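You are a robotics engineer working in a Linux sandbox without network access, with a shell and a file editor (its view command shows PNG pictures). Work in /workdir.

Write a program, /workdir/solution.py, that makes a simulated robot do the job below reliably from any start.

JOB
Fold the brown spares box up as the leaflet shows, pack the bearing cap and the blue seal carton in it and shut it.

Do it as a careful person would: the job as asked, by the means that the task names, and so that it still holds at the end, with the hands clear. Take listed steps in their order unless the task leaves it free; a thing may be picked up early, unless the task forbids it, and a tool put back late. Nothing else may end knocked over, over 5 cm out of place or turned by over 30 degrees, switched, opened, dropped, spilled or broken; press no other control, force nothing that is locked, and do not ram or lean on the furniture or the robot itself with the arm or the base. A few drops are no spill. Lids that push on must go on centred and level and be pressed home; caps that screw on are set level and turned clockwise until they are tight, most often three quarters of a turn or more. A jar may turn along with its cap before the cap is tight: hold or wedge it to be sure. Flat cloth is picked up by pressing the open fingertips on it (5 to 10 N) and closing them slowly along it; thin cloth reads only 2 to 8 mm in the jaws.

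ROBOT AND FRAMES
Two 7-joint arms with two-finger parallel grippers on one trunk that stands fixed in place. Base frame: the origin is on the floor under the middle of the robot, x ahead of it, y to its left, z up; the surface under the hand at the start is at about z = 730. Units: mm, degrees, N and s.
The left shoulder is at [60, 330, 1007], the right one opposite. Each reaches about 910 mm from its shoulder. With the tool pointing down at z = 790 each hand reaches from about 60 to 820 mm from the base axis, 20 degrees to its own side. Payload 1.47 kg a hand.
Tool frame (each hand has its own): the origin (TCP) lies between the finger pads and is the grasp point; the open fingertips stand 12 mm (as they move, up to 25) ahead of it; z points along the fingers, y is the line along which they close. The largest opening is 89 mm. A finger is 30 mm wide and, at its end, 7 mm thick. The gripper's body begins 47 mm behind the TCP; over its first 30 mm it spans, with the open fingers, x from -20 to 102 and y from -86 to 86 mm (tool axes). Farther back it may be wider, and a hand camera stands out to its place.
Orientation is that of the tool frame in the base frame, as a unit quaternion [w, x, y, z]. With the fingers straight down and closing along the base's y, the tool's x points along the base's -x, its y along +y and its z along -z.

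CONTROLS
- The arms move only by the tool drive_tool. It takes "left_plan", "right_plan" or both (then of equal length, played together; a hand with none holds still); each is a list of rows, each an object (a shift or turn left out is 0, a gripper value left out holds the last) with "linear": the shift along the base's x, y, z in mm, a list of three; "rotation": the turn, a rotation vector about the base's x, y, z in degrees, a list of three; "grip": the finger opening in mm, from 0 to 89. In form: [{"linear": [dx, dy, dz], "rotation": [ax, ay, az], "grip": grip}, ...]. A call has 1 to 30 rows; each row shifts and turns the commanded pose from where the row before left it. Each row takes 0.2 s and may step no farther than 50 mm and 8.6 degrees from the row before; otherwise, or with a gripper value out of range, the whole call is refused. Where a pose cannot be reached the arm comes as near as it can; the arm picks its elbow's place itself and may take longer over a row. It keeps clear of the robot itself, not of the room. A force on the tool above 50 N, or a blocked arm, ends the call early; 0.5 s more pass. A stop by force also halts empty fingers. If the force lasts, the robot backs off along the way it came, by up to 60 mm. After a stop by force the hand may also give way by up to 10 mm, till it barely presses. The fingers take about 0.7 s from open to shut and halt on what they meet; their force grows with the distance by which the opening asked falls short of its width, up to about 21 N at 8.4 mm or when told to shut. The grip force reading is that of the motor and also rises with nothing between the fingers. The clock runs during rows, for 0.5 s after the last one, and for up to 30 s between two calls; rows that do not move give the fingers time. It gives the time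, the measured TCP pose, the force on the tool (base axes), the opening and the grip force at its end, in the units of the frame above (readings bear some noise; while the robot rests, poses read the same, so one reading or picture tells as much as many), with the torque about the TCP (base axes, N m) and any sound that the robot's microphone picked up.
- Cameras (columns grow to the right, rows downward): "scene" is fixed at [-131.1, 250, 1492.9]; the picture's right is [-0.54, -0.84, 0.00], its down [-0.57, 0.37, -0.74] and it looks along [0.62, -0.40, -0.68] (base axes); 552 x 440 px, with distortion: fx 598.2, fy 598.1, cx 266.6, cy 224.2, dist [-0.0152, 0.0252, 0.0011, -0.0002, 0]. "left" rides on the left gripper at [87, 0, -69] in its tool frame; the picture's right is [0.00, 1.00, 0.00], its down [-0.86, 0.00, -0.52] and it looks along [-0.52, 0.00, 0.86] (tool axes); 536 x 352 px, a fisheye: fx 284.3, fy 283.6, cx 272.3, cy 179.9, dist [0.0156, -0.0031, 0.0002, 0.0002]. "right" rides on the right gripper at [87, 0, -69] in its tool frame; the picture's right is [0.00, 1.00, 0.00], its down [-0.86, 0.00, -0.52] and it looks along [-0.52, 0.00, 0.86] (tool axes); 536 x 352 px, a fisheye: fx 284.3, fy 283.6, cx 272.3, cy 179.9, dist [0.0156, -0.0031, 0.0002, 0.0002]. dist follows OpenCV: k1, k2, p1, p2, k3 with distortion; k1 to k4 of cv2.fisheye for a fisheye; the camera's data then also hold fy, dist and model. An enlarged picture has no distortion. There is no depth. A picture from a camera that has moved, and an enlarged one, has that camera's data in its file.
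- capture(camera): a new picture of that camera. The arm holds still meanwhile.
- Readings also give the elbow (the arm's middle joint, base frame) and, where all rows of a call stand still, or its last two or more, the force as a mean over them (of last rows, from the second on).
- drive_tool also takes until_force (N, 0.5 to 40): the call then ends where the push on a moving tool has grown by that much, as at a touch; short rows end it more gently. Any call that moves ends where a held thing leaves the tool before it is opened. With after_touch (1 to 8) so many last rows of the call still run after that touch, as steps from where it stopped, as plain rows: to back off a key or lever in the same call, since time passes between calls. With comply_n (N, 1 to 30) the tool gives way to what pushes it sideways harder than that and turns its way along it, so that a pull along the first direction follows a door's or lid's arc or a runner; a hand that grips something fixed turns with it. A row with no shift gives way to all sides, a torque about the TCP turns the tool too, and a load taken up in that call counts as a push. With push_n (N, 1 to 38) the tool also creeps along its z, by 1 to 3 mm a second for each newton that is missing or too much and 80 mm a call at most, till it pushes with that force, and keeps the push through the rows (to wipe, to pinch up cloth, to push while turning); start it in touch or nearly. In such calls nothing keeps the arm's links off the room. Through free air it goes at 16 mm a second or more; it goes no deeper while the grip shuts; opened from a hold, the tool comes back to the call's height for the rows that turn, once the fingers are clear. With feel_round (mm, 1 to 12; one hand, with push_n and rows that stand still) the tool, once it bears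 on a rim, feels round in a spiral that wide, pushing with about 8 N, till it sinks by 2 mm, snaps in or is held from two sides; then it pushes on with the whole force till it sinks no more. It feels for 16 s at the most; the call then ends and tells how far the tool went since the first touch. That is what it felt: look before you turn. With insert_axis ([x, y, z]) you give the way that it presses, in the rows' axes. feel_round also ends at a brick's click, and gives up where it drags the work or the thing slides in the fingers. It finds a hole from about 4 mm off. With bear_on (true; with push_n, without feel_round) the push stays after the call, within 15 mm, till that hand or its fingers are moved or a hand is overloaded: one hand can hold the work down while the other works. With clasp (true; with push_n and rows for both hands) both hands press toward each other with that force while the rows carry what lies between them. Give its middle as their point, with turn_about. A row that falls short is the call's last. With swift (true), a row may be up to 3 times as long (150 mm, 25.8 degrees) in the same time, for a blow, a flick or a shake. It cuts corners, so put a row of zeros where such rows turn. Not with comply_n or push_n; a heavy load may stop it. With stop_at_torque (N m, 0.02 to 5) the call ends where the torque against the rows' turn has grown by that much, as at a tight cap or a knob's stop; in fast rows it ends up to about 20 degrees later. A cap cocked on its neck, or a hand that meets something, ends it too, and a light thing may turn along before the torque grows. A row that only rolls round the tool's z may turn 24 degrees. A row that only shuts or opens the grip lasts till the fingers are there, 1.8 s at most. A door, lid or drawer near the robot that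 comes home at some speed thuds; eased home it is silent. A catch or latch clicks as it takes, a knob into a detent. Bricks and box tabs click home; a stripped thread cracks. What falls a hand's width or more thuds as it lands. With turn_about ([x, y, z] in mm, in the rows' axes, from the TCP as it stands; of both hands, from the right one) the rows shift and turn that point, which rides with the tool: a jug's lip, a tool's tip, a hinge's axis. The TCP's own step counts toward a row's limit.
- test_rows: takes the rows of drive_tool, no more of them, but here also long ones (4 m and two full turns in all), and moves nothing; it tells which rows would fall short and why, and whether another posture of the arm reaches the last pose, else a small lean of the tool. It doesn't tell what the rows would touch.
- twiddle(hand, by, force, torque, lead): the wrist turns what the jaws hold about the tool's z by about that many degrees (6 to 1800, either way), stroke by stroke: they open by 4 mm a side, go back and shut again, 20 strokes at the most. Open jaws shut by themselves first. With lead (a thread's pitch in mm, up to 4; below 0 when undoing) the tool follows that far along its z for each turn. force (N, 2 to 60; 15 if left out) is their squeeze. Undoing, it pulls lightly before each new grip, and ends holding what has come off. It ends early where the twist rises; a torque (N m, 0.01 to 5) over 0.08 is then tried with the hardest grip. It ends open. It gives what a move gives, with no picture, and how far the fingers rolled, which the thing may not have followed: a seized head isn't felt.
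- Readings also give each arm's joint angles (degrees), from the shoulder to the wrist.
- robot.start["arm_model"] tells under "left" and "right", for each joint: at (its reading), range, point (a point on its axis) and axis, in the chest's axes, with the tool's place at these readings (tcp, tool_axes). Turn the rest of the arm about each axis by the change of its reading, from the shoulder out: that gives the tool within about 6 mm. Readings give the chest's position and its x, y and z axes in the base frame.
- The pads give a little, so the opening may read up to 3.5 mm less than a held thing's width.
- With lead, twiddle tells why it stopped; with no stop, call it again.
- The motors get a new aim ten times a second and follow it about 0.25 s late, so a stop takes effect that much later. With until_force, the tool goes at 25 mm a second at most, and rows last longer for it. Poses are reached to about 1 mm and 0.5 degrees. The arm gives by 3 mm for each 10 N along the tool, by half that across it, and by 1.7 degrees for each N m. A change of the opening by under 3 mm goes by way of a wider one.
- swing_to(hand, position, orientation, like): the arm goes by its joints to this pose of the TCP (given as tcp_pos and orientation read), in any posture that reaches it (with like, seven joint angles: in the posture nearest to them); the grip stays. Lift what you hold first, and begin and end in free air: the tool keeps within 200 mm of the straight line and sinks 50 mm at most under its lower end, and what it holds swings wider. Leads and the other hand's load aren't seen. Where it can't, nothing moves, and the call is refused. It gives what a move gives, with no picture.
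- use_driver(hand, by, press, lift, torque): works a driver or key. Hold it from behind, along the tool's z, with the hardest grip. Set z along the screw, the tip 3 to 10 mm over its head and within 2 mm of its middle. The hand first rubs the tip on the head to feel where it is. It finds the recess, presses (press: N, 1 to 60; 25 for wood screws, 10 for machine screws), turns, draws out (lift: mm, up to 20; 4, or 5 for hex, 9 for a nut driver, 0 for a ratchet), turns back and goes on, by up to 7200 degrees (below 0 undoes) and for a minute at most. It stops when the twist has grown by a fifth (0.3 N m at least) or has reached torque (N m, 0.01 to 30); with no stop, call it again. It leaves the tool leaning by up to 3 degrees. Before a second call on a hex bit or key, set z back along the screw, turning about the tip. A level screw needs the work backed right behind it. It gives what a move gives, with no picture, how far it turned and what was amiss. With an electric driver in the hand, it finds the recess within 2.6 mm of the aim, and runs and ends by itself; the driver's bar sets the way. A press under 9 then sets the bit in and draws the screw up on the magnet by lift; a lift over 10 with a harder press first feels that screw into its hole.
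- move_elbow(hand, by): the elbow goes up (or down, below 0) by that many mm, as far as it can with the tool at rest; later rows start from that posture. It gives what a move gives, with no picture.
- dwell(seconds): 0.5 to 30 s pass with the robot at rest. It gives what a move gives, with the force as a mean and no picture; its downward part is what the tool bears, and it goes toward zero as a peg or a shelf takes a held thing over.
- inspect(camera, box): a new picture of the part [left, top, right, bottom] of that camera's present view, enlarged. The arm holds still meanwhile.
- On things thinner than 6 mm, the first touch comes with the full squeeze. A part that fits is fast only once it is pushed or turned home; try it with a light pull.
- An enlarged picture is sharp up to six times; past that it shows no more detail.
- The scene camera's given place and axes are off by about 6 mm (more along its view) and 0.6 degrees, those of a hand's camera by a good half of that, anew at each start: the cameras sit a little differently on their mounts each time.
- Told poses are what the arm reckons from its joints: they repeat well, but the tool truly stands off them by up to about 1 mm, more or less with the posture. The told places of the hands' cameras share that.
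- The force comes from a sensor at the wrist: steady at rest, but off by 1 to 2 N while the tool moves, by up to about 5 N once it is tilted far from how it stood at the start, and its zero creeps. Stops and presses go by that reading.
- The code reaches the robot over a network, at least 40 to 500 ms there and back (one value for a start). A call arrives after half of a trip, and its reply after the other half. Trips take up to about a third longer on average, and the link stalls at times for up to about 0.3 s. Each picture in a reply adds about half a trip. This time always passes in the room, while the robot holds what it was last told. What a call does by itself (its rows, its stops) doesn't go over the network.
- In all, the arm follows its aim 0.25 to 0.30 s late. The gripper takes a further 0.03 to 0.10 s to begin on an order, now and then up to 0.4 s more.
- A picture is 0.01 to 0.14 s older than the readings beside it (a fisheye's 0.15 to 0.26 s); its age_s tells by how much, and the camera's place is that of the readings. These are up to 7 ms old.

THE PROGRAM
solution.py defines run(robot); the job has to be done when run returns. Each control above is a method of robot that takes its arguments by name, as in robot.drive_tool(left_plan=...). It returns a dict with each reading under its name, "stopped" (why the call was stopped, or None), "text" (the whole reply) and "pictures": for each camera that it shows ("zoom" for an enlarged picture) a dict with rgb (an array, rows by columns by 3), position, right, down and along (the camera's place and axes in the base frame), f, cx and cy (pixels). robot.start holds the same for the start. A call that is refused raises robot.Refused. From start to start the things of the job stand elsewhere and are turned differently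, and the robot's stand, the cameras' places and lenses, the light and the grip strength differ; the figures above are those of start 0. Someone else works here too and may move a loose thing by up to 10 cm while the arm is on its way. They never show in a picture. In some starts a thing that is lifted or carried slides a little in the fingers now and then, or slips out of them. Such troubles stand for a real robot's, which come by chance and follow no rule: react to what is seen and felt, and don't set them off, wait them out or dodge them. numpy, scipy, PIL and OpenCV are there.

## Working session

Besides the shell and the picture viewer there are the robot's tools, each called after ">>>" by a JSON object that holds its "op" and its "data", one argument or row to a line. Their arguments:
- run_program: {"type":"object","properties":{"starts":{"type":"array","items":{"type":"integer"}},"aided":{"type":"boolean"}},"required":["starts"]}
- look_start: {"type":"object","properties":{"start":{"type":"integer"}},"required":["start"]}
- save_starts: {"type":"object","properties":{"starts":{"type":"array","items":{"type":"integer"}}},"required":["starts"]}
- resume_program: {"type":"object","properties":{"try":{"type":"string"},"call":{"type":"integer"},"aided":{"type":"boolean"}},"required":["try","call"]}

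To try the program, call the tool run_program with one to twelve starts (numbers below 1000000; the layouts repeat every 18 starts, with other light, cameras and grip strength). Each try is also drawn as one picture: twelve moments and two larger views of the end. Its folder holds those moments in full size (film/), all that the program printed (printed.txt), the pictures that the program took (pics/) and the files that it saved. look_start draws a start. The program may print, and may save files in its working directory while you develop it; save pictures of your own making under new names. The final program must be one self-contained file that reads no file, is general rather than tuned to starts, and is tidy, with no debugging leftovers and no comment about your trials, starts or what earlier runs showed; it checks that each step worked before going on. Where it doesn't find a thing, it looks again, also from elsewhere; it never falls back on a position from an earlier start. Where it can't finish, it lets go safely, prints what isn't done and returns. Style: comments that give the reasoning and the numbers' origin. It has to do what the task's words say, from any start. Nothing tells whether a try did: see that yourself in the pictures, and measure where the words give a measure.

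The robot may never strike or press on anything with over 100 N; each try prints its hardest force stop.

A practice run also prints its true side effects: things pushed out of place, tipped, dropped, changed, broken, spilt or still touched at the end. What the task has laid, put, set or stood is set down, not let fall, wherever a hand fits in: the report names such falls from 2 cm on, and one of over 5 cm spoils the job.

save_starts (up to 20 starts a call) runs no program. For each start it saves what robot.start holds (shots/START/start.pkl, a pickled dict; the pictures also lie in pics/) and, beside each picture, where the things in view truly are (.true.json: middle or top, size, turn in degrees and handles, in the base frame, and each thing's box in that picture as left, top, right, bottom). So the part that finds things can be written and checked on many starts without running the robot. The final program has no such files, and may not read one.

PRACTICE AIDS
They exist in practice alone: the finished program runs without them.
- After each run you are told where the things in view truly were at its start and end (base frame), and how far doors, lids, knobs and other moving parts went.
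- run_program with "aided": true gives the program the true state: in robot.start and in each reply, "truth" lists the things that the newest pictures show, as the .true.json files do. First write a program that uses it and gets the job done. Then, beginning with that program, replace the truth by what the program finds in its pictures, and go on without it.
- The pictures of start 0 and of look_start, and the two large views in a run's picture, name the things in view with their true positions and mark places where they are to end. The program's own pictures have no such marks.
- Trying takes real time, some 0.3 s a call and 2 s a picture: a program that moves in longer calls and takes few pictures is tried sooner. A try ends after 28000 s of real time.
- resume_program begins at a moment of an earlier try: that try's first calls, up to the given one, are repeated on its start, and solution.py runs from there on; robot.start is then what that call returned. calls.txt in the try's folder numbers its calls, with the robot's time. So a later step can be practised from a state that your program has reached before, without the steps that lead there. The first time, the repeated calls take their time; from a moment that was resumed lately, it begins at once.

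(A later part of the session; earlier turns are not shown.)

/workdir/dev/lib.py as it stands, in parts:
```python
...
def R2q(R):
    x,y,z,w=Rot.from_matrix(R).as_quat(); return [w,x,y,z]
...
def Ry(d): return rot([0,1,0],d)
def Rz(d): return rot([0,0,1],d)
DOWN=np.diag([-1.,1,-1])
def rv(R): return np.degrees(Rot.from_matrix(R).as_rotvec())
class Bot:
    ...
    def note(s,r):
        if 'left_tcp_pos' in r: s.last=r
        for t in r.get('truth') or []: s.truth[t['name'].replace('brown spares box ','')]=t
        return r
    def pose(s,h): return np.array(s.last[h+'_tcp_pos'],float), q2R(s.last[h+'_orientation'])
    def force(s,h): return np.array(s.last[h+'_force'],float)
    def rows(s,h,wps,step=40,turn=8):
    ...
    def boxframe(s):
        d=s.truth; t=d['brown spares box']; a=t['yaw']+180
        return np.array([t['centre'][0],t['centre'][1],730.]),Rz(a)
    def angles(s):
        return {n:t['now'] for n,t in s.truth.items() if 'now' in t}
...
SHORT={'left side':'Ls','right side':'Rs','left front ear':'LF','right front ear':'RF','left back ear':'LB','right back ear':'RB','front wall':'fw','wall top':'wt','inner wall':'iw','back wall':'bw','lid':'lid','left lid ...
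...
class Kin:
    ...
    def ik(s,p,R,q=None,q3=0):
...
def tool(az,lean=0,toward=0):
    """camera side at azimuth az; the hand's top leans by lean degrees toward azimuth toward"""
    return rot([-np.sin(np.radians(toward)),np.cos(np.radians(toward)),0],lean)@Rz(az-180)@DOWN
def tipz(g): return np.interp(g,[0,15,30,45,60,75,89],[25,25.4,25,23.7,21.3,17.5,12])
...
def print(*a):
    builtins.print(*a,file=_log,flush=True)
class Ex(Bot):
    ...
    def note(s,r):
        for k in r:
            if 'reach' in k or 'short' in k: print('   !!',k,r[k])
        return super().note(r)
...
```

```bash
cd /workdir; cat $(ls -d runs/* | tail -1)/log.txt | cut -c1-150
```

```text
  18.8 press45  l[ 0.2 39.4  2.9] F[-6.4  1.8 19.1] r[-158.7   -0.6   11.5] F[-2.  -0.   0.8] |  | [0. 0. 1.] 171 0
  20.8 edge     l[ 0.8 39.2  3. ] F[-5.6  1.7 18.6] r[-152.7   -0.4   11.5] F[-2.4 -0.4  0.6] |  | [0. 0. 1.] 171 0
  21.8 pre      l[ 0.8 39.2  3. ] F[-5.5  1.9 18.6] r[-152.8   -0.3   11.6] F[-3.9 -0.7  0.4] |  | [0. 0. 1.] 171 0
  22.9 pre      l[ 1.4 39.4  2.8] F[-4.5  1.6 18.2] r[-152.1   -0.3   11.4] F[-5.2 -0.9  0.6] |  | [ 1.1 -0.8  1. ] 171 0
  23.9 pre      l[ 1.9 39.3  2.7] F[-4.5  2.3 19.6] r[-151.5   -0.5   11.7] F[-5.7 -1.1  0.6] |  | [ 1.1 -0.8  1. ] 171 0
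  24.9 pre      l[ 1.8 39.3  2.7] F[-3.7  1.8 19.2] r[-151.5   -0.6   11.6] F[-6.3 -0.9  0.7] |  | [ 1.1 -0.8  1. ] 171 0
  25.9 pre      l[ 2.4 39.2  2.7] F[-3.   1.6 18.4] r[-150.7   -0.6   11.9] F[-7.1 -0.5  0.9] |  | [ 2.1 -0.7  1. ] 171 0
  27.0 pre      l[ 2.8 39.2  2.7] F[-3.3  1.5 20.4] r[-150.3   -0.8   11.9] F[-7.3 -0.4  0.7] |  | [ 2.1 -0.7  1. ] 171 0
  28.0 pre      l[ 3.2 39.   2.9] F[-1.9  1.2 19.5] r[-149.5   -0.9   11.5] F[-9.1 -1.2  1.6] |  | [ 3.1 -0.5  1. ] 171 0
  29.0 arc3     r[-149.1   -1.3   13.6] F[-7.7 -0.5  0. ] | Rs=2 | [ 3.1 -0.5  1. ] 171 0
  30.0 arc6     r[-149.    -1.2   15.7] F[-7.9 -1.1 -0.4] | Rs=5 | [ 3.1 -0.5  1. ] 171 0
  31.1 arc9     r[-148.6   -1.1   18.3] F[-7.8 -0.8 -0.6] | Rs=8 | [ 3.1 -0.5  1. ] 171 0
  32.1 arc12    r[-147.6   -1.3   20.9] F[-7.5 -0.5 -1.4] | Rs=10 | [ 4.1 -0.4  1. ] 171 0
  33.1 arc15    r[-143.1   -0.1   24.5] F[-2.   0.4  0.7] |  | [ 4.1 -0.4  1. ] 171 0
  34.1 off      r[-158.6    0.1   24.7] F[-1.7  0.   0.7] |  | [ 4.1 -0.4  1. ] 171 0
  40.0 press45  l[ 3.9 39.1  2.9] F[-1.   0.8 19. ] r[-158.1    0.3   11.1] F[-1.9 -0.   0.6] |  | [ 4.1 -0.4  1. ] 171 0
  42.6 edge     l[ 3.9 39.1  2.9] F[-1.1  0.8 19. ] r[-149.     1.4   11.6] F[-2.4 -0.1  0.4] |  | [ 4.1 -0.4  1. ] 171 0
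  43.6 pre      l[ 3.9 39.1  2.9] F[-0.9  0.9 19. ] r[-149.2    1.3   11.9] F[-3.7  0.9  0.5] |  | [ 4.1 -0.4  1. ] 171 0
  44.6 pre      l[ 3.9 39.1  2.9] F[-0.8  0.8 18.8] r[-149.     1.2   11.8] F[-5.4  1.9  0.7] |  | [ 4.1 -0.4  1. ] 171 0
  45.6 pre      l[ 4.  39.   2.9] F[-1.   0.8 19.1] r[-148.8    0.9   11.5] F[-7.3  1.1  1.8] |  | [ 4.1 -0.4  1. ] 171 0
  46.7 pre      l[ 4.1 39.1  2.9] F[-0.6  0.5 18.7] r[-148.6    0.8   11.5] F[-8.6  1.2  2.1] |  | [ 4.1 -0.4  1. ] 171 0
  47.7 pre      l[ 4.1 39.1  2.9] F[-0.4  0.5 18.5] r[-148.4    0.7   11.4] F[-8.8  1.   2.4] |  | [ 4.1 -0.4  1. ] 171 0
  48.7 pre      l[ 4.6 38.6  2.8] F[-1.8  1.7 21.2] r[-148.2    0.1   11.5] F[-9.4  0.6  2.8] |  | [ 4.3 -1.3  1. ] 171 0
  49.7 pre      l[ 4.8 38.6  2.8] F[-1.1  1.6 20.6] r[-147.4   -0.    11.5] F[-10.4   0.2   3.3] |  | [ 5.3 -1.2  1. ] 171 0
  50.8 pre      l[ 4.9 38.6  2.8] F[-1.   1.8 20.5] r[-147.3   -0.1   11.5] F[-10.5   0.1   3.5] |  | [ 5.3 -1.2  1. ] 171 0
  51.8 pre      l[ 5.3 38.8  2.7] F[-0.2  1.  19.9] r[-147.2   -0.6   11.5] F[-11.    0.2   3.9] |  | [ 6.2 -1.   1. ] 172 0
  52.8 arc3     r[-145.1   -1.2   12.5] F[-10.1  -0.7   0.2] | Rs=1 | [ 7.2 -0.9  1. ] 172 0
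  53.8 arc6     r[-145.2   -1.2   15.2] F[-9.3 -0.4 -0.3] | Rs=4 | [ 7.2 -0.9  1. ] 172 0
  54.9 arc9     r[-144.6   -1.3   17.3] F[-9.4 -0.6 -0.5] | Rs=7 | [ 7.2 -0.9  1. ] 172 0
  55.9 arc12    r[-144.3   -1.4   20.1] F[-9.1 -0.5 -1.2] | Rs=10 | [ 7.2 -0.9  1. ] 172 0
  56.9 arc15    r[-143.4   -1.8   22.6] F[-9.6 -0.4 -0.8] | Rs=13 | [ 7.2 -0.9  1. ] 172 0
  57.9 arc20    r[-136.1   -0.1   28.3] F[-2.  -0.   0.9] |  | [ 7.2 -0.9  1. ] 172 0
  59.0 off      r[-151.3   -0.    28.8] F[-1.9 -0.   0.8] |  | [ 7.2 -0.9  1. ] 172 0
  69.7 wait     r[-151.2    0.1   28.8] F[-1.9 -0.1  0.7] |  | [ 7.2 -0.9  1. ] 172 0
  76.1 oncard   r[ -40.5 -200.3   13.4] F[-2.2 -0.2  5.4] |  | [ 7.2 -0.9  1. ] 172 0
  77.1 slide    r[ -39.7 -200.5   13.6] F[-1.6  1.4  4.5] |  | [ 7.2 -0.9  1. ] 172 0
  78.1 slide    r[ -39.7 -201.9   13.5] F[-1.5  2.5  5.5] |  | [ 7.2 -0.9  1. ] 172 0
  79.2 slide    r[ -40.2 -204.    13.6] F[-1.6  2.5  5.1] |  | [ 7.2 -0.9  1. ] 172 0
  80.2 slide    r[ -39.8 -205.6   13.6] F[-2.3  3.   5.5] |  | [ 7.2 -0.9  1. ] 172 0
  81.2 slide    r[ -40.  -207.7   13.6] F[-2.   3.1  5.9] |  | [ 7.2 -0.9  1. ] 172 0
109.7982439994812
```

```bash
cd /workdir; cat >> dev/lib.py <<'EOF'
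class Ex2(Ex):
    """keeps the commanded pose, so that rows are exact steps between planned poses"""
    def __init__(s,*a):
        super().__init__(*a); s.cmd={h:s.pose(h) for h in ('left','right')}
    def sync(s,h): s.cmd[h]=s.pose(h)
    def P(s,p,R,loc): return s.c+s.B@np.array(p,float)-s.B@R@np.array(loc,float),s.B@R
    def at(s,h,loc):
        p,R=s.pose(h); return (p+R@np.array(loc,float)-s.c)@s.B
    def path(s,h,wps,step=40,turn=8,**kw):
        """wps: (TCP, R[, grip]) in the base frame"""
        p,R=s.cmd[h]; rows=[]; cm=[]
        for w in wps:
            d=w[0]-p; a=rv(w[1]@R.T); n=max(1,int(np.ceil(max(np.linalg.norm(d)/step,np.linalg.norm(a)/turn))))
            for i in range(n):
                row={'linear':(d/n).tolist(),'rotation':(a/n).tolist()}
                if len(w)>2 and w[2] is not None: row['grip']=float(w[2])
                rows.append(row)
            p,R=w[0],w[1]
        for i in range(0,len(rows),30):
            r=s.note(s.r.drive_tool(**{h+'_plan':rows[i:i+30]},**kw))
            if r['stopped']:
                if 'as was asked' not in r['stopped']: print('  STOP',r['stopped'][:100])
                s.sync(h); return r
        s.cmd[h]=(p,R); return r
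    def shift(s,h,d,g=None,**kw):
        p,R=s.cmd[h]; return s.path(h,[(p+s.B@np.array(d,float),R,g)],**kw)
    def swingto(s,h,P,R):
        q,e=s.K[h].ik(P,R); s.note(s.r.swing_to(hand=h,position=P.tolist(),orientation=R2q(R),like=q.tolist())); s.sync(h)
        print('swing',h,q,round(e,1),s.last['stopped'])
    def w(s,h): return s.last[h+'_gripper_width']
    def st(s,tag,h,loc=None):
        a=s.angles(); t=s.truth.get('brown spares box',{}); g=s.w(h)
        o=f"{s.last['clock']:6.1f} {tag:7s} {h[0]}{s.at(h,loc(g) if loc else [0,0,tipz(g)])} F{s.force(h)@s.B} T{np.array(s.last[h+'_ft_torque'])@s.B*100} g{g} {s.last[h+'_grasp_force']}"
        o+=' | '+' '.join(f'{v}={a[k]:.0f}' for k,v in SHORT.items() if k in a and abs(a[k])>.6)
        if t: o+=f" | {((np.array(t['centre'])-s.c)@s.B)[:2]} {t['yaw']:.0f} {t['tilt']}"
        print(o)
EOF
cat > solution.py <<'EOF'
import sys; sys.path.insert(0,'/workdir/dev')
from lib import *
def run(robot):
    b=Ex2(robot); t0=time.time(); h='right'
    b.path('left',[(np.array([400,350,1000.]),DOWN)])
    for lean,y0,sq in ((45,0,5),(20,0,5),(0,0,5)):
        b.c,b.B=b.boxframe()
        g=66; R0=tool(90,lean,-90); tilt=2.4
        f=1 if R0[0,1]<0 else -1      # the outer finger
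        cx=-15 if lean else 0
        inner=lambda g:[cx,-f*g/2,tipz(g)-.5]
        outer=lambda g:[cx,f*g/2,tipz(g)-.5]
        R=Ry(-tilt)@R0; xi=-91
        if lean==45: b.swingto(h,*b.P([xi,y0,150],R,inner(g)))
        b.path(h,[(*b.P([xi,y0,60],R,inner(g)),g),b.P([xi,y0,9],R,inner(g))])
        b.shift(h,[0,0,-12],step=1.5,until_force=3); b.st('touch',h,outer)
        for i in range(6):
            fz=b.force(h)[2]
            if fz>26: break
            b.shift(h,[0,0,-min(4,(30-fz)/3.5)],step=2); b.st('press',h,outer)
        p,_=b.cmd[h]; piv=(p+b.B@R@inner(g)-b.c)@b.B
        gc=62
        b.path(h,[(*b.P(piv,R,inner(gc)),gc-sq)]*3); b.st('squeeze',h,outer)
        for th in (3,6,10,15,20,25,30,40,50):
            e=np.array([-101.5-51.5*np.cos(np.radians(th))-xi,51.5*np.sin(np.radians(th))]); gg=np.hypot(*e); ph=np.degrees(np.arctan2(e[1],-e[0]))
            b.path(h,[(*b.P(piv,Ry(ph)@R,inner(gg)),gg-sq)]); b.st(f'th{th}',h,outer)
            if th>=10 and b.angles()['right side']<3: break
        p,RR=b.cmd[h]
        b.path(h,[(p+[0,0,6],RR)]); b.path(h,[(p+[0,0,12],RR,80),(p+[0,0,80],RR,80)]); b.st('off',h,outer)
        if b.angles()['right side']>5: break
    print(time.time()-t0)
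EOF
```

```text
(no output)
```

>>> {"op": "run_program", "data": {
  "starts": [9],
  "aided": true
}}

```text
start 9: the program ran to its end; ended at 30 s after 20 calls; force stops 0; side effects: none; picture: runs/015_start9/film.png
truly, at the start (base frame, mm): brown spares box middle [441.0, -4.0, 731.0], turned 171.0 degrees; bearing cap middle [689.0, 107.0, 742.0], turned -1.0 degrees; brown spares box inside top [441.0, -5.0, 733.0], turned 171.0 degrees; blue seal carton middle [508.0, 283.0, 741.0], turned 109.0 degrees; brown spares box back wall middle [423.0, -115.0, 731.0], turned to -0.0 degrees (shut 90.0, open 0.0); brown spares box left back ear middle [549.0, -134.0, 731.0], turned to 0.0 degrees (shut 90.0, open 0.0); brown spares box lid middle [406.0, -220.0, 731.0], turned to 0.0 degrees (shut 90.0, open 0.0); brown spares box left side middle [567.0, -24.0, 731.0], turned to 0.0 degrees (shut 90.0, open 0.0); brown spares box left lid wing middle [521.0, -242.0, 731.0], turned to 0.0 degrees (shut 90.0, open 0.0); brown spares box right back ear middle [298.0, -94.0, 731.0], turned to 0.0 degrees (shut 90.0, open 0.0); brown spares box right lid wing middle [290.0, -205.0, 731.0], turned to 0.0 degrees (shut 90.0, open 0.0); brown spares box right side middle [315.0, 16.0, 731.0], turned to 0.0 degrees (shut 90.0, open 0.0); brown spares box inner wall middle [468.0, 164.0, 731.0], turned to -0.0 degrees (shut 90.0, open 0.0); brown spares box wall top middle [463.0, 136.0, 731.0], turned to -0.0 degrees (shut 90.0, open 0.0); brown spares box front wall middle [459.0, 107.0, 731.0], turned to -0.0 degrees (shut 90.0, open 0.0); brown spares box lid flap middle [390.0, -321.0, 731.0], turned to 0.0 degrees (shut 90.0, open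 0.0)
truly, at the end (base frame, mm): brown spares box middle [455.0, -11.0, 731.0], turned 169.0 degrees; bearing cap middle [689.0, 107.0, 742.0], turned -1.0 degrees; brown spares box inside top [454.0, -12.0, 733.0], turned 169.0 degrees; blue seal carton middle [508.0, 283.0, 741.0], turned 109.0 degrees; brown spares box right side middle [330.0, 13.0, 736.0], turned to 11.0 degrees (shut 90.0, open 0.0); brown spares box right back ear middle [309.0, -97.0, 736.0], turned to 0.0 degrees (shut 90.0, open 0.0); brown spares box right front ear middle [351.0, 124.0, 736.0], turned to 0.0 degrees (shut 90.0, open 0.0); brown spares box back wall middle [433.0, -121.0, 731.0], turned to 0.0 degrees (shut 90.0, open 0.0); brown spares box front wall middle [476.0, 100.0, 732.0], turned to 0.1 degrees (shut 90.0, open 0.0); brown spares box wall top middle [481.0, 128.0, 732.0], turned to -0.0 degrees (shut 90.0, open 0.0); brown spares box inner wall middle [486.0, 156.0, 732.0], turned to -0.0 degrees (shut 90.0, open 0.0); brown spares box right lid wing middle [298.0, -207.0, 732.0], turned to 0.1 degrees (shut 90.0, open 0.0); brown spares box left side middle [579.0, -35.0, 732.0], turned to 0.1 degrees (shut 90.0, open 0.0); brown spares box lid middle [413.0, -226.0, 731.0], turned to -0.0 degrees (shut 90.0, open 0.0); brown spares box left back ear middle [558.0, -144.0, 732.0], turned to 0.1 degrees (shut 90.0, open 0.0); brown spares box left front ear middle [600.0, 76.0, 732.0], turned to 0.3 degrees (shut 90.0, open 0.0)
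truly, parts that move: brown spares box back wall turns from 90 (shut) to 0 (open) degrees: -0 at the start, -0 to 0.1 on the way, 0 at the end; brown spares box left back ear turns from 90 (shut) to 0 (open) degrees: 0 at the start, 0 to 0.1 on the way, 0.1 at the end; brown spares box lid turns from 90 (shut) to 0 (open) degrees: 0 at the start, -0.1 to 0 on the way, -0 at the end; brown spares box left side turns from 90 (shut) to 0 (open) degrees: 0 at the start, 0 to 0.1 on the way, 0.1 at the end; brown spares box left lid wing turns from 90 (shut) to 0 (open) degrees: 0 at the start, 0 to 0 on the way, 0 at the end; brown spares box right back ear turns from 90 (shut) to 0 (open) degrees: 0 at the start, 0 to 0.1 on the way, 0 at the end; brown spares box right lid wing turns from 90 (shut) to 0 (open) degrees: 0 at the start, 0 to 0.1 on the way, 0.1 at the end; brown spares box right side turns from 90 (shut) to 0 (open) degrees: 0 at the start, 0 to 33 on the way, 11 at the end
```

```bash
cd /workdir; cat $(ls -d runs/* | tail -1)/log.txt | cut -c1-150
```

```text
swing right [  52.5  -15.1   -0.1  153.9   92.3   18.2 -115. ] 0.0 None
   8.7 touch   r[-156.3    0.     0.7] F[-1.9 -0.2  1.2] T[ -6.4 -17.2 -19. ] g66.1 0.4 |  | [0. 0.] 171 0
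   9.9 press   r[-156.4    0.2    0.4] F[-3.1 -2.5 10.4] T[-13.6   2.9 -13. ] g66.7 1.9 |  | [0. 0.] 171 0
  11.1 press   r[-157.3    0.3    0.3] F[-4.4 -4.6 17.9] T[-15.5  14.8 -11. ] g68.4 4.8 |  | [0. 0.] 171 0
  12.9 press   r[-158.2    0.5   -0.1] F[-5.6 -6.1 25.8] T[-17.   30.7 -12. ] g69.9 8.5 |  | [0. 0.] 171 0
  13.9 press   r[-158.5    0.4   -0.1] F[-6.  -6.9 28.2] T[-17.6  34.7 -10. ] g70.8 9.3 |  | [0. 0.] 171 0
  15.4 squeeze r[-153.9    1.5    0.3] F[-9.8 -9.3 32.5] T[-19.8  16.1 -24. ] g62.3 12.5 |  | [-1.1  0.8] 171 0
  16.9 th3     r[-152.7    2.3    1.2] F[-8.9 -5.  25.9] T[-10.2 -82.6 -27. ] g62.3 14.7 | Rs=1 | [-0.3  2. ] 171 0
  17.9 th6     r[-152.6    2.1    3.4] F[-8.1 -4.6 24.2] T[-10.3 -88.7 -14. ] g62.3 14.4 | Rs=3 | [-0.3  2. ] 171 0
  19.0 th10    r[-152.1    2.5    7.3] F[-9.1 -5.2 25.1] T[-12.7 -86.  -28. ] g62.9 15.5 | Rs=8 | [-0.3  2. ] 171 0
  20.7 th15    r[-151.2    2.5   11.9] F[-8.5 -4.2 25.4] T[ -9.8 -91.7 -26. ] g62.1 14.8 | Rs=13 | [-0.3  2. ] 171 0
  21.7 th20    r[-149.9    2.7   16.1] F[-8.5 -4.1 24.7] T[ -7.3 -88.2 -16. ] g62.3 15.3 | Rs=18 | [-0.3  2. ] 171 0
  23.3 th25    r[-149.     2.5   19.7] F[-7.3 -2.8 23.9] T[  2.1 -70.5  -4. ] g61.5 13.6 | Rs=22 | [-0.3  2. ] 171 0
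  24.3 th30    r[-148.7    2.7   21. ] F[-8.4  0.5 15.9] T[ -3.8 -46.2 -15. ] g60.3 9.8 | Rs=23 | [0.7 2.1] 170 0
  25.5 th40    r[-144.1    2.6   26. ] F[-7.   0.2 12.8] T[ -1.2 -43.7 -18. ] g60.0 9.4 | Rs=27 | [ 4.1 -0.4] 170 0
  27.3 th50    r[-135.9    2.5   31. ] F[-4.5  0.3 11.3] T[ -8.9 -46.  -20. ] g56.8 7.2 | Rs=33 | [ 8.4 -1.7] 169 0
  STOP stopped in row 1 (right hand): the held thing left the tool; the commanded pose is now the measured 
  30.1 off     r[-142.2   -4.   118. ] F[-2.1 -0.7  1.7] T[-10.7 -28.  -28. ] g80.3 0.1 | Rs=11 | [14.9 -4.7] 169 0
36.808478116989136
```

```bash
cd /workdir; cat >> dev/lib.py <<'EOF'
HINGE={'right side':((-101.5,0),180,51.5),'left side':((101.5,0),0,51.5),'right lid wing':((-97,-232),180,44.5),'left lid wing':((97,-232),0,44.5),'lid flap':((0,-300.6),-90,44.5),'inner wall':((0,144.4),90,50.4)}
def truthframe(b):
    """box frame from the truth, refined with all flat pivots in view"""
    t={x['name'].replace('brown spares box ',''):x for x in b.last.get('truth') or []} or b.truth
    ref={'right side':(-101.5,0),'left side':(101.5,0),'front wall':(0,86.6),'back wall':(0,-86.6)}
    if abs(t.get('back wall',{'now':9})['now'])<2:
        ref['lid']=(0,-137.5)
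        if abs(t.get('lid',{'now':9})['now'])<2: ref.update({'lid flap':(0,-300.6),'left lid wing':(97,-219.2),'right lid wing':(-97,-219.2)})
    A=[(0,0)]+[ref[n] for n in ref if n in t]; Q=[t['brown spares box']['centre'][:2]]+[t[n]['pivot'][:2] for n in ref if n in t]
    A=np.array(A,float);Q=np.array(Q,float); a=A-A.mean(0); q=Q-Q.mean(0)
    ang=np.degrees(np.arctan2((a[:,0]*q[:,1]-a[:,1]*q[:,0]).sum(),(a*q).sum())); B=Rz(ang)
    return np.r_[Q.mean(0)-B[:2,:2]@A.mean(0),730.],B
def hingeframe(b,name):
    """frame on the hinge: -x points out toward the panel's edge"""
    c,B=truthframe(b); (x,y),az,L=HINGE[name]
    b.c=c+B@[x,y,0]; b.B=B@Rz(az-180); return L
def press(b,h,N,bias,loc=None):
    b.path(h,[b.cmd[h]]*4,push_n=N,insert_axis=[0,0,-1])
EOF
cat > solution.py <<'EOF'
import sys; sys.path.insert(0,'/workdir/dev')
from lib import *
def stroke(b,h,name,camside,lean,d,N,sq,top,th0=0,first=False):
    L=hingeframe(b,name); print(name,dict(lean=lean,d=d,N=N,sq=sq,top=top,th0=th0))
    R0=tool(90*camside,lean,-90*camside); f=1 if R0[0,1]<0 else -1
    cx=-15 if lean else 0
    inner=lambda g:[cx,-f*g/2,tipz(g)-.5]
    outer=lambda g:[cx,f*g/2,tipz(g)-.5]
    g=d+L+4; R=Ry(-np.degrees(2.8/g))@R0
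    if first: b.swingto(h,*b.P([d,0,150],R,inner(g)))
    b.path(h,[(*b.P([d,0,120],R,inner(g)),g),b.P([d,0,8],R,inner(g))]); F0=b.force(h)
    b.shift(h,[0,0,-12],step=2,until_force=3)
    for i in range(4):
        F=(b.force(h)-F0)@b.B
        if abs(F[2]-N)<3 and np.hypot(*F[:2])<3: break
        b.shift(h,[F[0]/2,F[1]/2,-(N-F[2])/3.2],step=3); b.st('press',h,outer)
    p,_=b.cmd[h]; piv=(p+b.B@R@inner(g)-b.c)@b.B
    def edge(th): 
        e=np.array([d+L*np.cos(np.radians(th)),L*np.sin(np.radians(th))]); return e
    e0=edge(th0); h0=e0[1]
    def state(th):
        e=edge(th); r=np.hypot(*e); gg=np.sqrt(r*r-h0*h0); return gg,np.degrees(np.arctan2(e[1],e[0])-np.arctan2(h0,gg))
    gc=e0[0]
    b.path(h,[(*b.P(piv,R,inner(gc)),gc-sq)]*3); b.st('squeeze',h,outer)
    A=np.arange(th0,top+1,4.)[1:]
    for k in range(0,len(A),3):
        b.path(h,[(*b.P(piv,Ry(state(th)[1])@R,inner(state(th)[0])),state(th)[0]-sq) for th in A[k:k+3]]); b.st(f'th{A[k:k+3][-1]:.0f}',h,outer)
        if b.angles().get(name,9)<2: break
    b.sync(h); p,RR=b.cmd[h]; gw=b.w(h)
    b.path(h,[(p+[0,0,2],RR)]); b.path(h,[(p+[0,0,5],RR,min(89,gw+25)),(p+[0,0,8],RR,min(89,gw+25)),(p+[0,0,90],RR)]); b.st('off',h,outer)
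def run(robot):
    b=Ex2(robot); t0=time.time(); h='right'
    b.path('left',[(np.array([400,350,1000.]),DOWN)])
    stroke(b,h,'right side',1,0,10,28,8,52,first=True)
    stroke(b,h,'left side',-1,25,10,28,8,48)
    stroke(b,h,'left lid wing',-1,45,10,28,8,44)
    stroke(b,h,'right lid wing',1,12,10,28,8,52)
    print(time.time()-t0)
EOF
```

```text
(no output)
```

>>> {"op": "run_program", "data": {
  "starts": [9],
  "aided": true
}}

```text
start 9: the program ran to its end; ended at 81 s after 48 calls; force stops 0; side effects: none; picture: runs/016_start9/film.png
truly, at the start (base frame, mm): brown spares box middle [441.0, -4.0, 731.0], turned 171.0 degrees; bearing cap middle [689.0, 107.0, 742.0], turned -1.0 degrees; brown spares box inside top [441.0, -5.0, 733.0], turned 171.0 degrees; blue seal carton middle [508.0, 283.0, 741.0], turned 109.0 degrees; brown spares box back wall middle [423.0, -115.0, 731.0], turned to -0.0 degrees (shut 90.0, open 0.0); brown spares box left back ear middle [549.0, -134.0, 731.0], turned to 0.0 degrees (shut 90.0, open 0.0); brown spares box lid middle [406.0, -220.0, 731.0], turned to 0.0 degrees (shut 90.0, open 0.0); brown spares box left side middle [567.0, -24.0, 731.0], turned to 0.0 degrees (shut 90.0, open 0.0); brown spares box left lid wing middle [521.0, -242.0, 731.0], turned to 0.0 degrees (shut 90.0, open 0.0); brown spares box right back ear middle [298.0, -94.0, 731.0], turned to 0.0 degrees (shut 90.0, open 0.0); brown spares box right lid wing middle [290.0, -205.0, 731.0], turned to 0.0 degrees (shut 90.0, open 0.0); brown spares box right side middle [315.0, 16.0, 731.0], turned to 0.0 degrees (shut 90.0, open 0.0); brown spares box inner wall middle [468.0, 164.0, 731.0], turned to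 -0.0 degrees (shut 90.0, open 0.0); brown spares box wall top middle [463.0, 136.0, 731.0], turned to -0.0 degrees (shut 90.0, open 0.0); brown spares box front wall middle [459.0, 107.0, 731.0], turned to -0.0 degrees (shut 90.0, open 0.0); brown spares box lid flap middle [390.0, -321.0, 731.0], turned to 0.0 degrees (shut 90.0, open 0.0)
truly, at the end (base frame, mm): brown spares box middle [411.0, -20.0, 732.0], turned 172.0 degrees; bearing cap middle [689.0, 107.0, 742.0], turned -1.0 degrees; brown spares box inside top [411.0, -22.0, 733.0], turned 172.0 degrees; blue seal carton middle [508.0, 283.0, 741.0], turned 109.0 degrees; brown spares box right lid wing middle [265.0, -225.0, 732.0], turned to 0.2 degrees (shut 90.0, open 0.0); brown spares box right back ear middle [270.0, -114.0, 732.0], turned to 0.2 degrees (shut 90.0, open 0.0); brown spares box lid middle [381.0, -238.0, 731.0], turned to 0.0 degrees (shut 90.0, open 0.0); brown spares box lid flap middle [367.0, -339.0, 732.0], turned to 0.3 degrees (shut 90.0, open 0.0); brown spares box back wall middle [396.0, -132.0, 732.0], turned to -0.0 degrees (shut 90.0, open 0.0); brown spares box right side middle [285.0, -3.0, 732.0], turned to 0.0 degrees (shut 90.0, open 0.0); brown spares box left lid wing middle [496.0, -257.0, 736.0], turned to 11.8 degrees (shut 90.0, open 0.0); gauge caddy middle [491.0, 445.0, 748.0], turned -90.0 degrees; brown spares box left back ear middle [522.0, -148.0, 733.0], turned to 0.2 degrees (shut 90.0, open 0.0); brown spares box inner wall middle [434.0, 148.0, 732.0], turned to -0.0 degrees (shut 90.0, open 0.0); brown spares box wall top middle [430.0, 119.0, 732.0], turned to -0.0 degrees (shut 90.0, open 0.0); brown spares box left side middle [537.0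, -38.0, 733.0], turned to 3.5 degrees (shut 90.0, open 0.0)
truly, parts that move: brown spares box back wall turns from 90 (shut) to 0 (open) degrees: -0 at the start, -0.1 to 0.1 on the way, -0 at the end; brown spares box left back ear turns from 90 (shut) to 0 (open) degrees: 0 at the start, 0 to 0.2 on the way, 0.2 at the end; brown spares box lid turns from 90 (shut) to 0 (open) degrees: 0 at the start, -0.1 to 0.1 on the way, 0 at the end; brown spares box left side turns from 90 (shut) to 0 (open) degrees: 0 at the start, 0 to 13.7 on the way, 3.5 at the end; brown spares box left lid wing turns from 90 (shut) to 0 (open) degrees: 0 at the start, 0 to 32.5 on the way, 11.8 at the end; brown spares box right back ear turns from 90 (shut) to 0 (open) degrees: 0 at the start, 0 to 0.2 on the way, 0.2 at the end; brown spares box right lid wing turns from 90 (shut) to 0 (open) degrees: 0 at the start, 0 to 0.2 on the way, 0.2 at the end; brown spares box right side turns from 90 (shut) to 0 (open) degrees: 0 at the start, 0 to 7.8 on the way, 0 at the end
```

```bash
cd /workdir; cat $(ls -d runs/* | tail -1)/log.txt | cut -c1-150
```

```text
right side {'lean': 0, 'd': 10, 'N': 28, 'sq': 8, 'top': 52, 'th0': 0}
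swing right [ 54.3  -2.9  -0.1 132.6  -2.9  49.2 -24.7] 0.0 None
  10.9 press   r[-55.7   0.2   0.4] F[-1.5 -9.1 19.4] T[-15.2  18.8  12. ] g68.4 7.6 |  | [101.5  -0. ] 171 0
  12.1 press   r[-55.9   0.1   0.4] F[-1.7 -0.2 18.5] T[-17.8  16.4   0. ] g68.4 6.4 |  | [101.5  -0. ] 171 0
  13.3 press   r[-57.    0.1  -0. ] F[-1.9 -3.4 25. ] T[-24.7  15.2   1. ] g69.9 10.3 |  | [101.5  -0. ] 171 0
  14.3 press   r[-57.7   0.1  -0.1] F[-2.4 -1.  26.1] T[-28.2  17.7 -10. ] g70.5 10.9 |  | [101.5  -0. ] 171 0
  16.3 squeeze r[-52.1   0.6   0.6] F[-6.7 -2.  31.2] T[-37.4  43.6 -14. ] g57.1 11.0 |  | [100.4   0.8] 171 0
  18.3 th12    r[-51.6   0.4   7.6] F[-6.9  0.3 24.4] T[-21.5 -61.2  -8. ] g60.0 20.3 | Rs=8 | [100.4   0.8] 171 0
  STOP stopped in row 3 (right hand): the held thing left the tool; the commanded pose is now the measured 
  20.1 th24    r[-45.   -5.8   7.4] F[-1.3 -0.5  2.3] T[ 2.4 -8.7 -3. ] g53.1 0.1 |  | [105.3  -4.5] 171 0
  23.1 off     r[-55.1  -5.9 106.2] F[ 0.1 -0.6  0.4] T[ 8.4 -1.7 -2. ] g78.3 0.2 |  | [108.4  -5. ] 171 0
left side {'lean': 25, 'd': 10, 'N': 28, 'sq': 8, 'top': 48, 'th0': 0}
  29.2 press   r[-58.5  -0.7   0.1] F[ 3.   1.5 12.1] T[13.2  0.1  1. ] g67.6 4.2 |  | [101.9   0.1] 171 0
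  30.9 press   r[-59.3  -0.7  -0.2] F[ 3.4  0.9 18.3] T[ 15.6 -21.8  -6. ] g68.7 6.0 |  | [101.9   0.1] 171 0
  32.1 press   r[-59.6  -0.9  -0.4] F[ 3.3  0.9 22. ] T[ 17.4 -26.6  -8. ] g69.6 8.4 |  | [101.9   0.1] 171 0
  33.2 press   r[-60.   -0.9  -0.3] F[ 3.7  0.4 24.6] T[ 19.  -30.4 -11. ] g70.5 9.1 |  | [101.9   0.1] 171 0
  35.2 squeeze r[-52.5  -0.9   0.3] F[ 4.2  3.  27.3] T[ 23.4 -38.8   0. ] g58.3 13.2 |  | [99.9 -0.2] 171 0
  36.6 th12    r[-51.8  -1.1  10. ] F[ 1.4  0.4 25.9] T[ 18.3 -77.1  -9. ] g58.9 14.0 | Ls=11 | [99.9 -0.2] 171 0
  38.6 th24    r[-51.2   0.3  14.7] F[-4.3 -2.4 13.3] T[  5.7  -4.2 -13. ] g60.0 12.6 | Ls=14 | [101.9   0.1] 171 0
  STOP stopped in row 3 (right hand): the held thing left the tool; the commanded pose is now the measured 
  40.2 th36    r[-40.5   1.6  11.7] F[ 0.5 -0.6  2.8] T[  9.6   9.6 -10. ] g52.8 0.1 | Ls=3 | [113.8   8. ] 174 0
  41.7 th48    r[-33.5   1.   22.4] F[-1.1  0.2  8.3] T[ 15.5 -14.7 -17. ] g51.9 0.2 | Ls=3 | [114.8   8.2] 174 0
  44.5 off     r[-37.    3.4 118.2] F[ 1.  -0.3  0.3] T[ 6.8  8.2 -9. ] g76.8 0.1 | Ls=3 | [126.3  12.1] 174 0
left lid wing {'lean': 45, 'd': 10, 'N': 28, 'sq': 8, 'top': 44, 'th0': 0}
  50.2 press   r[-47.1  -1.3  -0.2] F[ 5.9  1.  20.6] T[  4.6   4.5 -17. ] g60.3 5.0 | Ls=3 | [  97.2 -231.6] 174 0
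  51.4 press   r[-47.2  -1.2  -0.2] F[ 3.  -0.6 26.7] T[ -3.4  -6.4 -17. ] g60.3 4.7 | Ls=3 | [  97.2 -231.6] 174 0
  53.1 press   r[-47.4  -1.2  -0.1] F[ 1.7 -1.6 30.7] T[ -5.4  -6.6 -14. ] g61.5 6.9 | Ls=3 | [  97.2 -231.6] 174 0
  54.5 squeeze r[-43.8  -0.6   0.4] F[-4.2 -1.9 29.2] T[ -7.3   2.3 -18. ] g51.9 18.7 | Ls=3 | [  96.2 -231.7] 174 0
  55.9 th12    r[-43.2  -0.6   8.5] F[-6.5 -2.3 29.6] T[-12.5 -45.5 -15. ] g51.6 13.0 | Ls=3 Lw=12 | [  96.2 -231.7] 174 0
  57.9 th24    r[-40.6  -0.3  17.7] F[-5.2 -3.1 30. ] T[-13.5 -25.5 -30. ] g51.9 15.4 | Ls=3 Lw=24 | [  96.2 -231.7] 174 0
  59.9 th36    r[-35.3   1.4  20.7] F[-5.6 -0.7 17.9] T[  2.1   9.3 -29. ] g50.5 11.6 | Ls=3 Lw=26 | [ 101.2 -231.2] 174 0
  61.1 th44    r[-31.1   1.3  25.1] F[-4.4 -0.4 17. ] T[  2.2   8.3 -31. ] g50.8 11.6 | Ls=4 Lw=32 | [ 103.1 -231. ] 174 0
  63.9 off     r[-32.9   3.9 117.7] F[ 2.1 -0.7  1.1] T[ 16.8  12.8 -25. ] g75.7 0.0 | Ls=4 Lw=12 | [ 106.9 -228.6] 172 0
right lid wing {'lean': 12, 'd': 10, 'N': 28, 'sq': 8, 'top': 52, 'th0': 0}
   !! right hand out of reach, approached as far as the arm can row 7 (row 7: the arm would meet the robot's body; short by 7.0 mm and 0.0 degrees)
   !! right hand out of reach, approached as far as the arm can row 6 (row 6: joint 3, 4 at its end (1 is at the shoulder); short by 4.0 mm and 0.0 de
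  70.9 press   r[-50.1   2.6  63.4] F[-0.5 -0.1  0. ] T[-0.  -7.1 -1. ] g58.9 0.1 | Ls=4 Lw=12 | [ 97.3 232.5] 172 0
   !! right hand out of reach, approached as far as the arm can row 2 (row 2: joint 3, 4 at its end (1 is at the shoulder); short by 4.0 mm and 0.0 de
  72.1 press   r[-49.7   2.9  60.2] F[-0.4  0.1  0.2] T[-3.2 -6.5 -1. ] g58.9 0.1 | Ls=4 Lw=12 | [ 97.3 232.5] 172 0
  73.7 press   r[-48.8   3.   52.1] F[-0.4  0.1  0.2] T[-3.2 -6.5 -1. ] g58.9 0.1 | Ls=4 Lw=12 | [ 97.3 232.5] 172 0
  75.3 press   r[-47.7   3.1  43.3] F[-0.4 -0.1  0.2] T[-0.2 -6.1 -1. ] g58.9 0.0 | Ls=4 Lw=12 | [ 97.3 232.5] 172 0
  76.8 squeeze r[-40.7   2.9  42.5] F[-0.4 -0.1  0.4] T[-2.3 -5.4 -1. ] g46.7 0.1 | Ls=4 Lw=12 | [ 97.3 232.5] 172 0
  78.4 th12    r[-40.9   2.3  50.9] F[-0.4  0.  -0.1] T[-0.3 -5.1 -1. ] g46.7 0.0 | Ls=4 Lw=12 | [ 97.3 232.5] 172 0
  81.2 off     r[-53.    1.3 147.6] F[-0.4 -0.1  0.2] T[-0.2 -6.1 -2. ] g71.6 0.1 | Ls=4 Lw=12 | [ 97.3 232.5] 172 0
81.22583484649658
```

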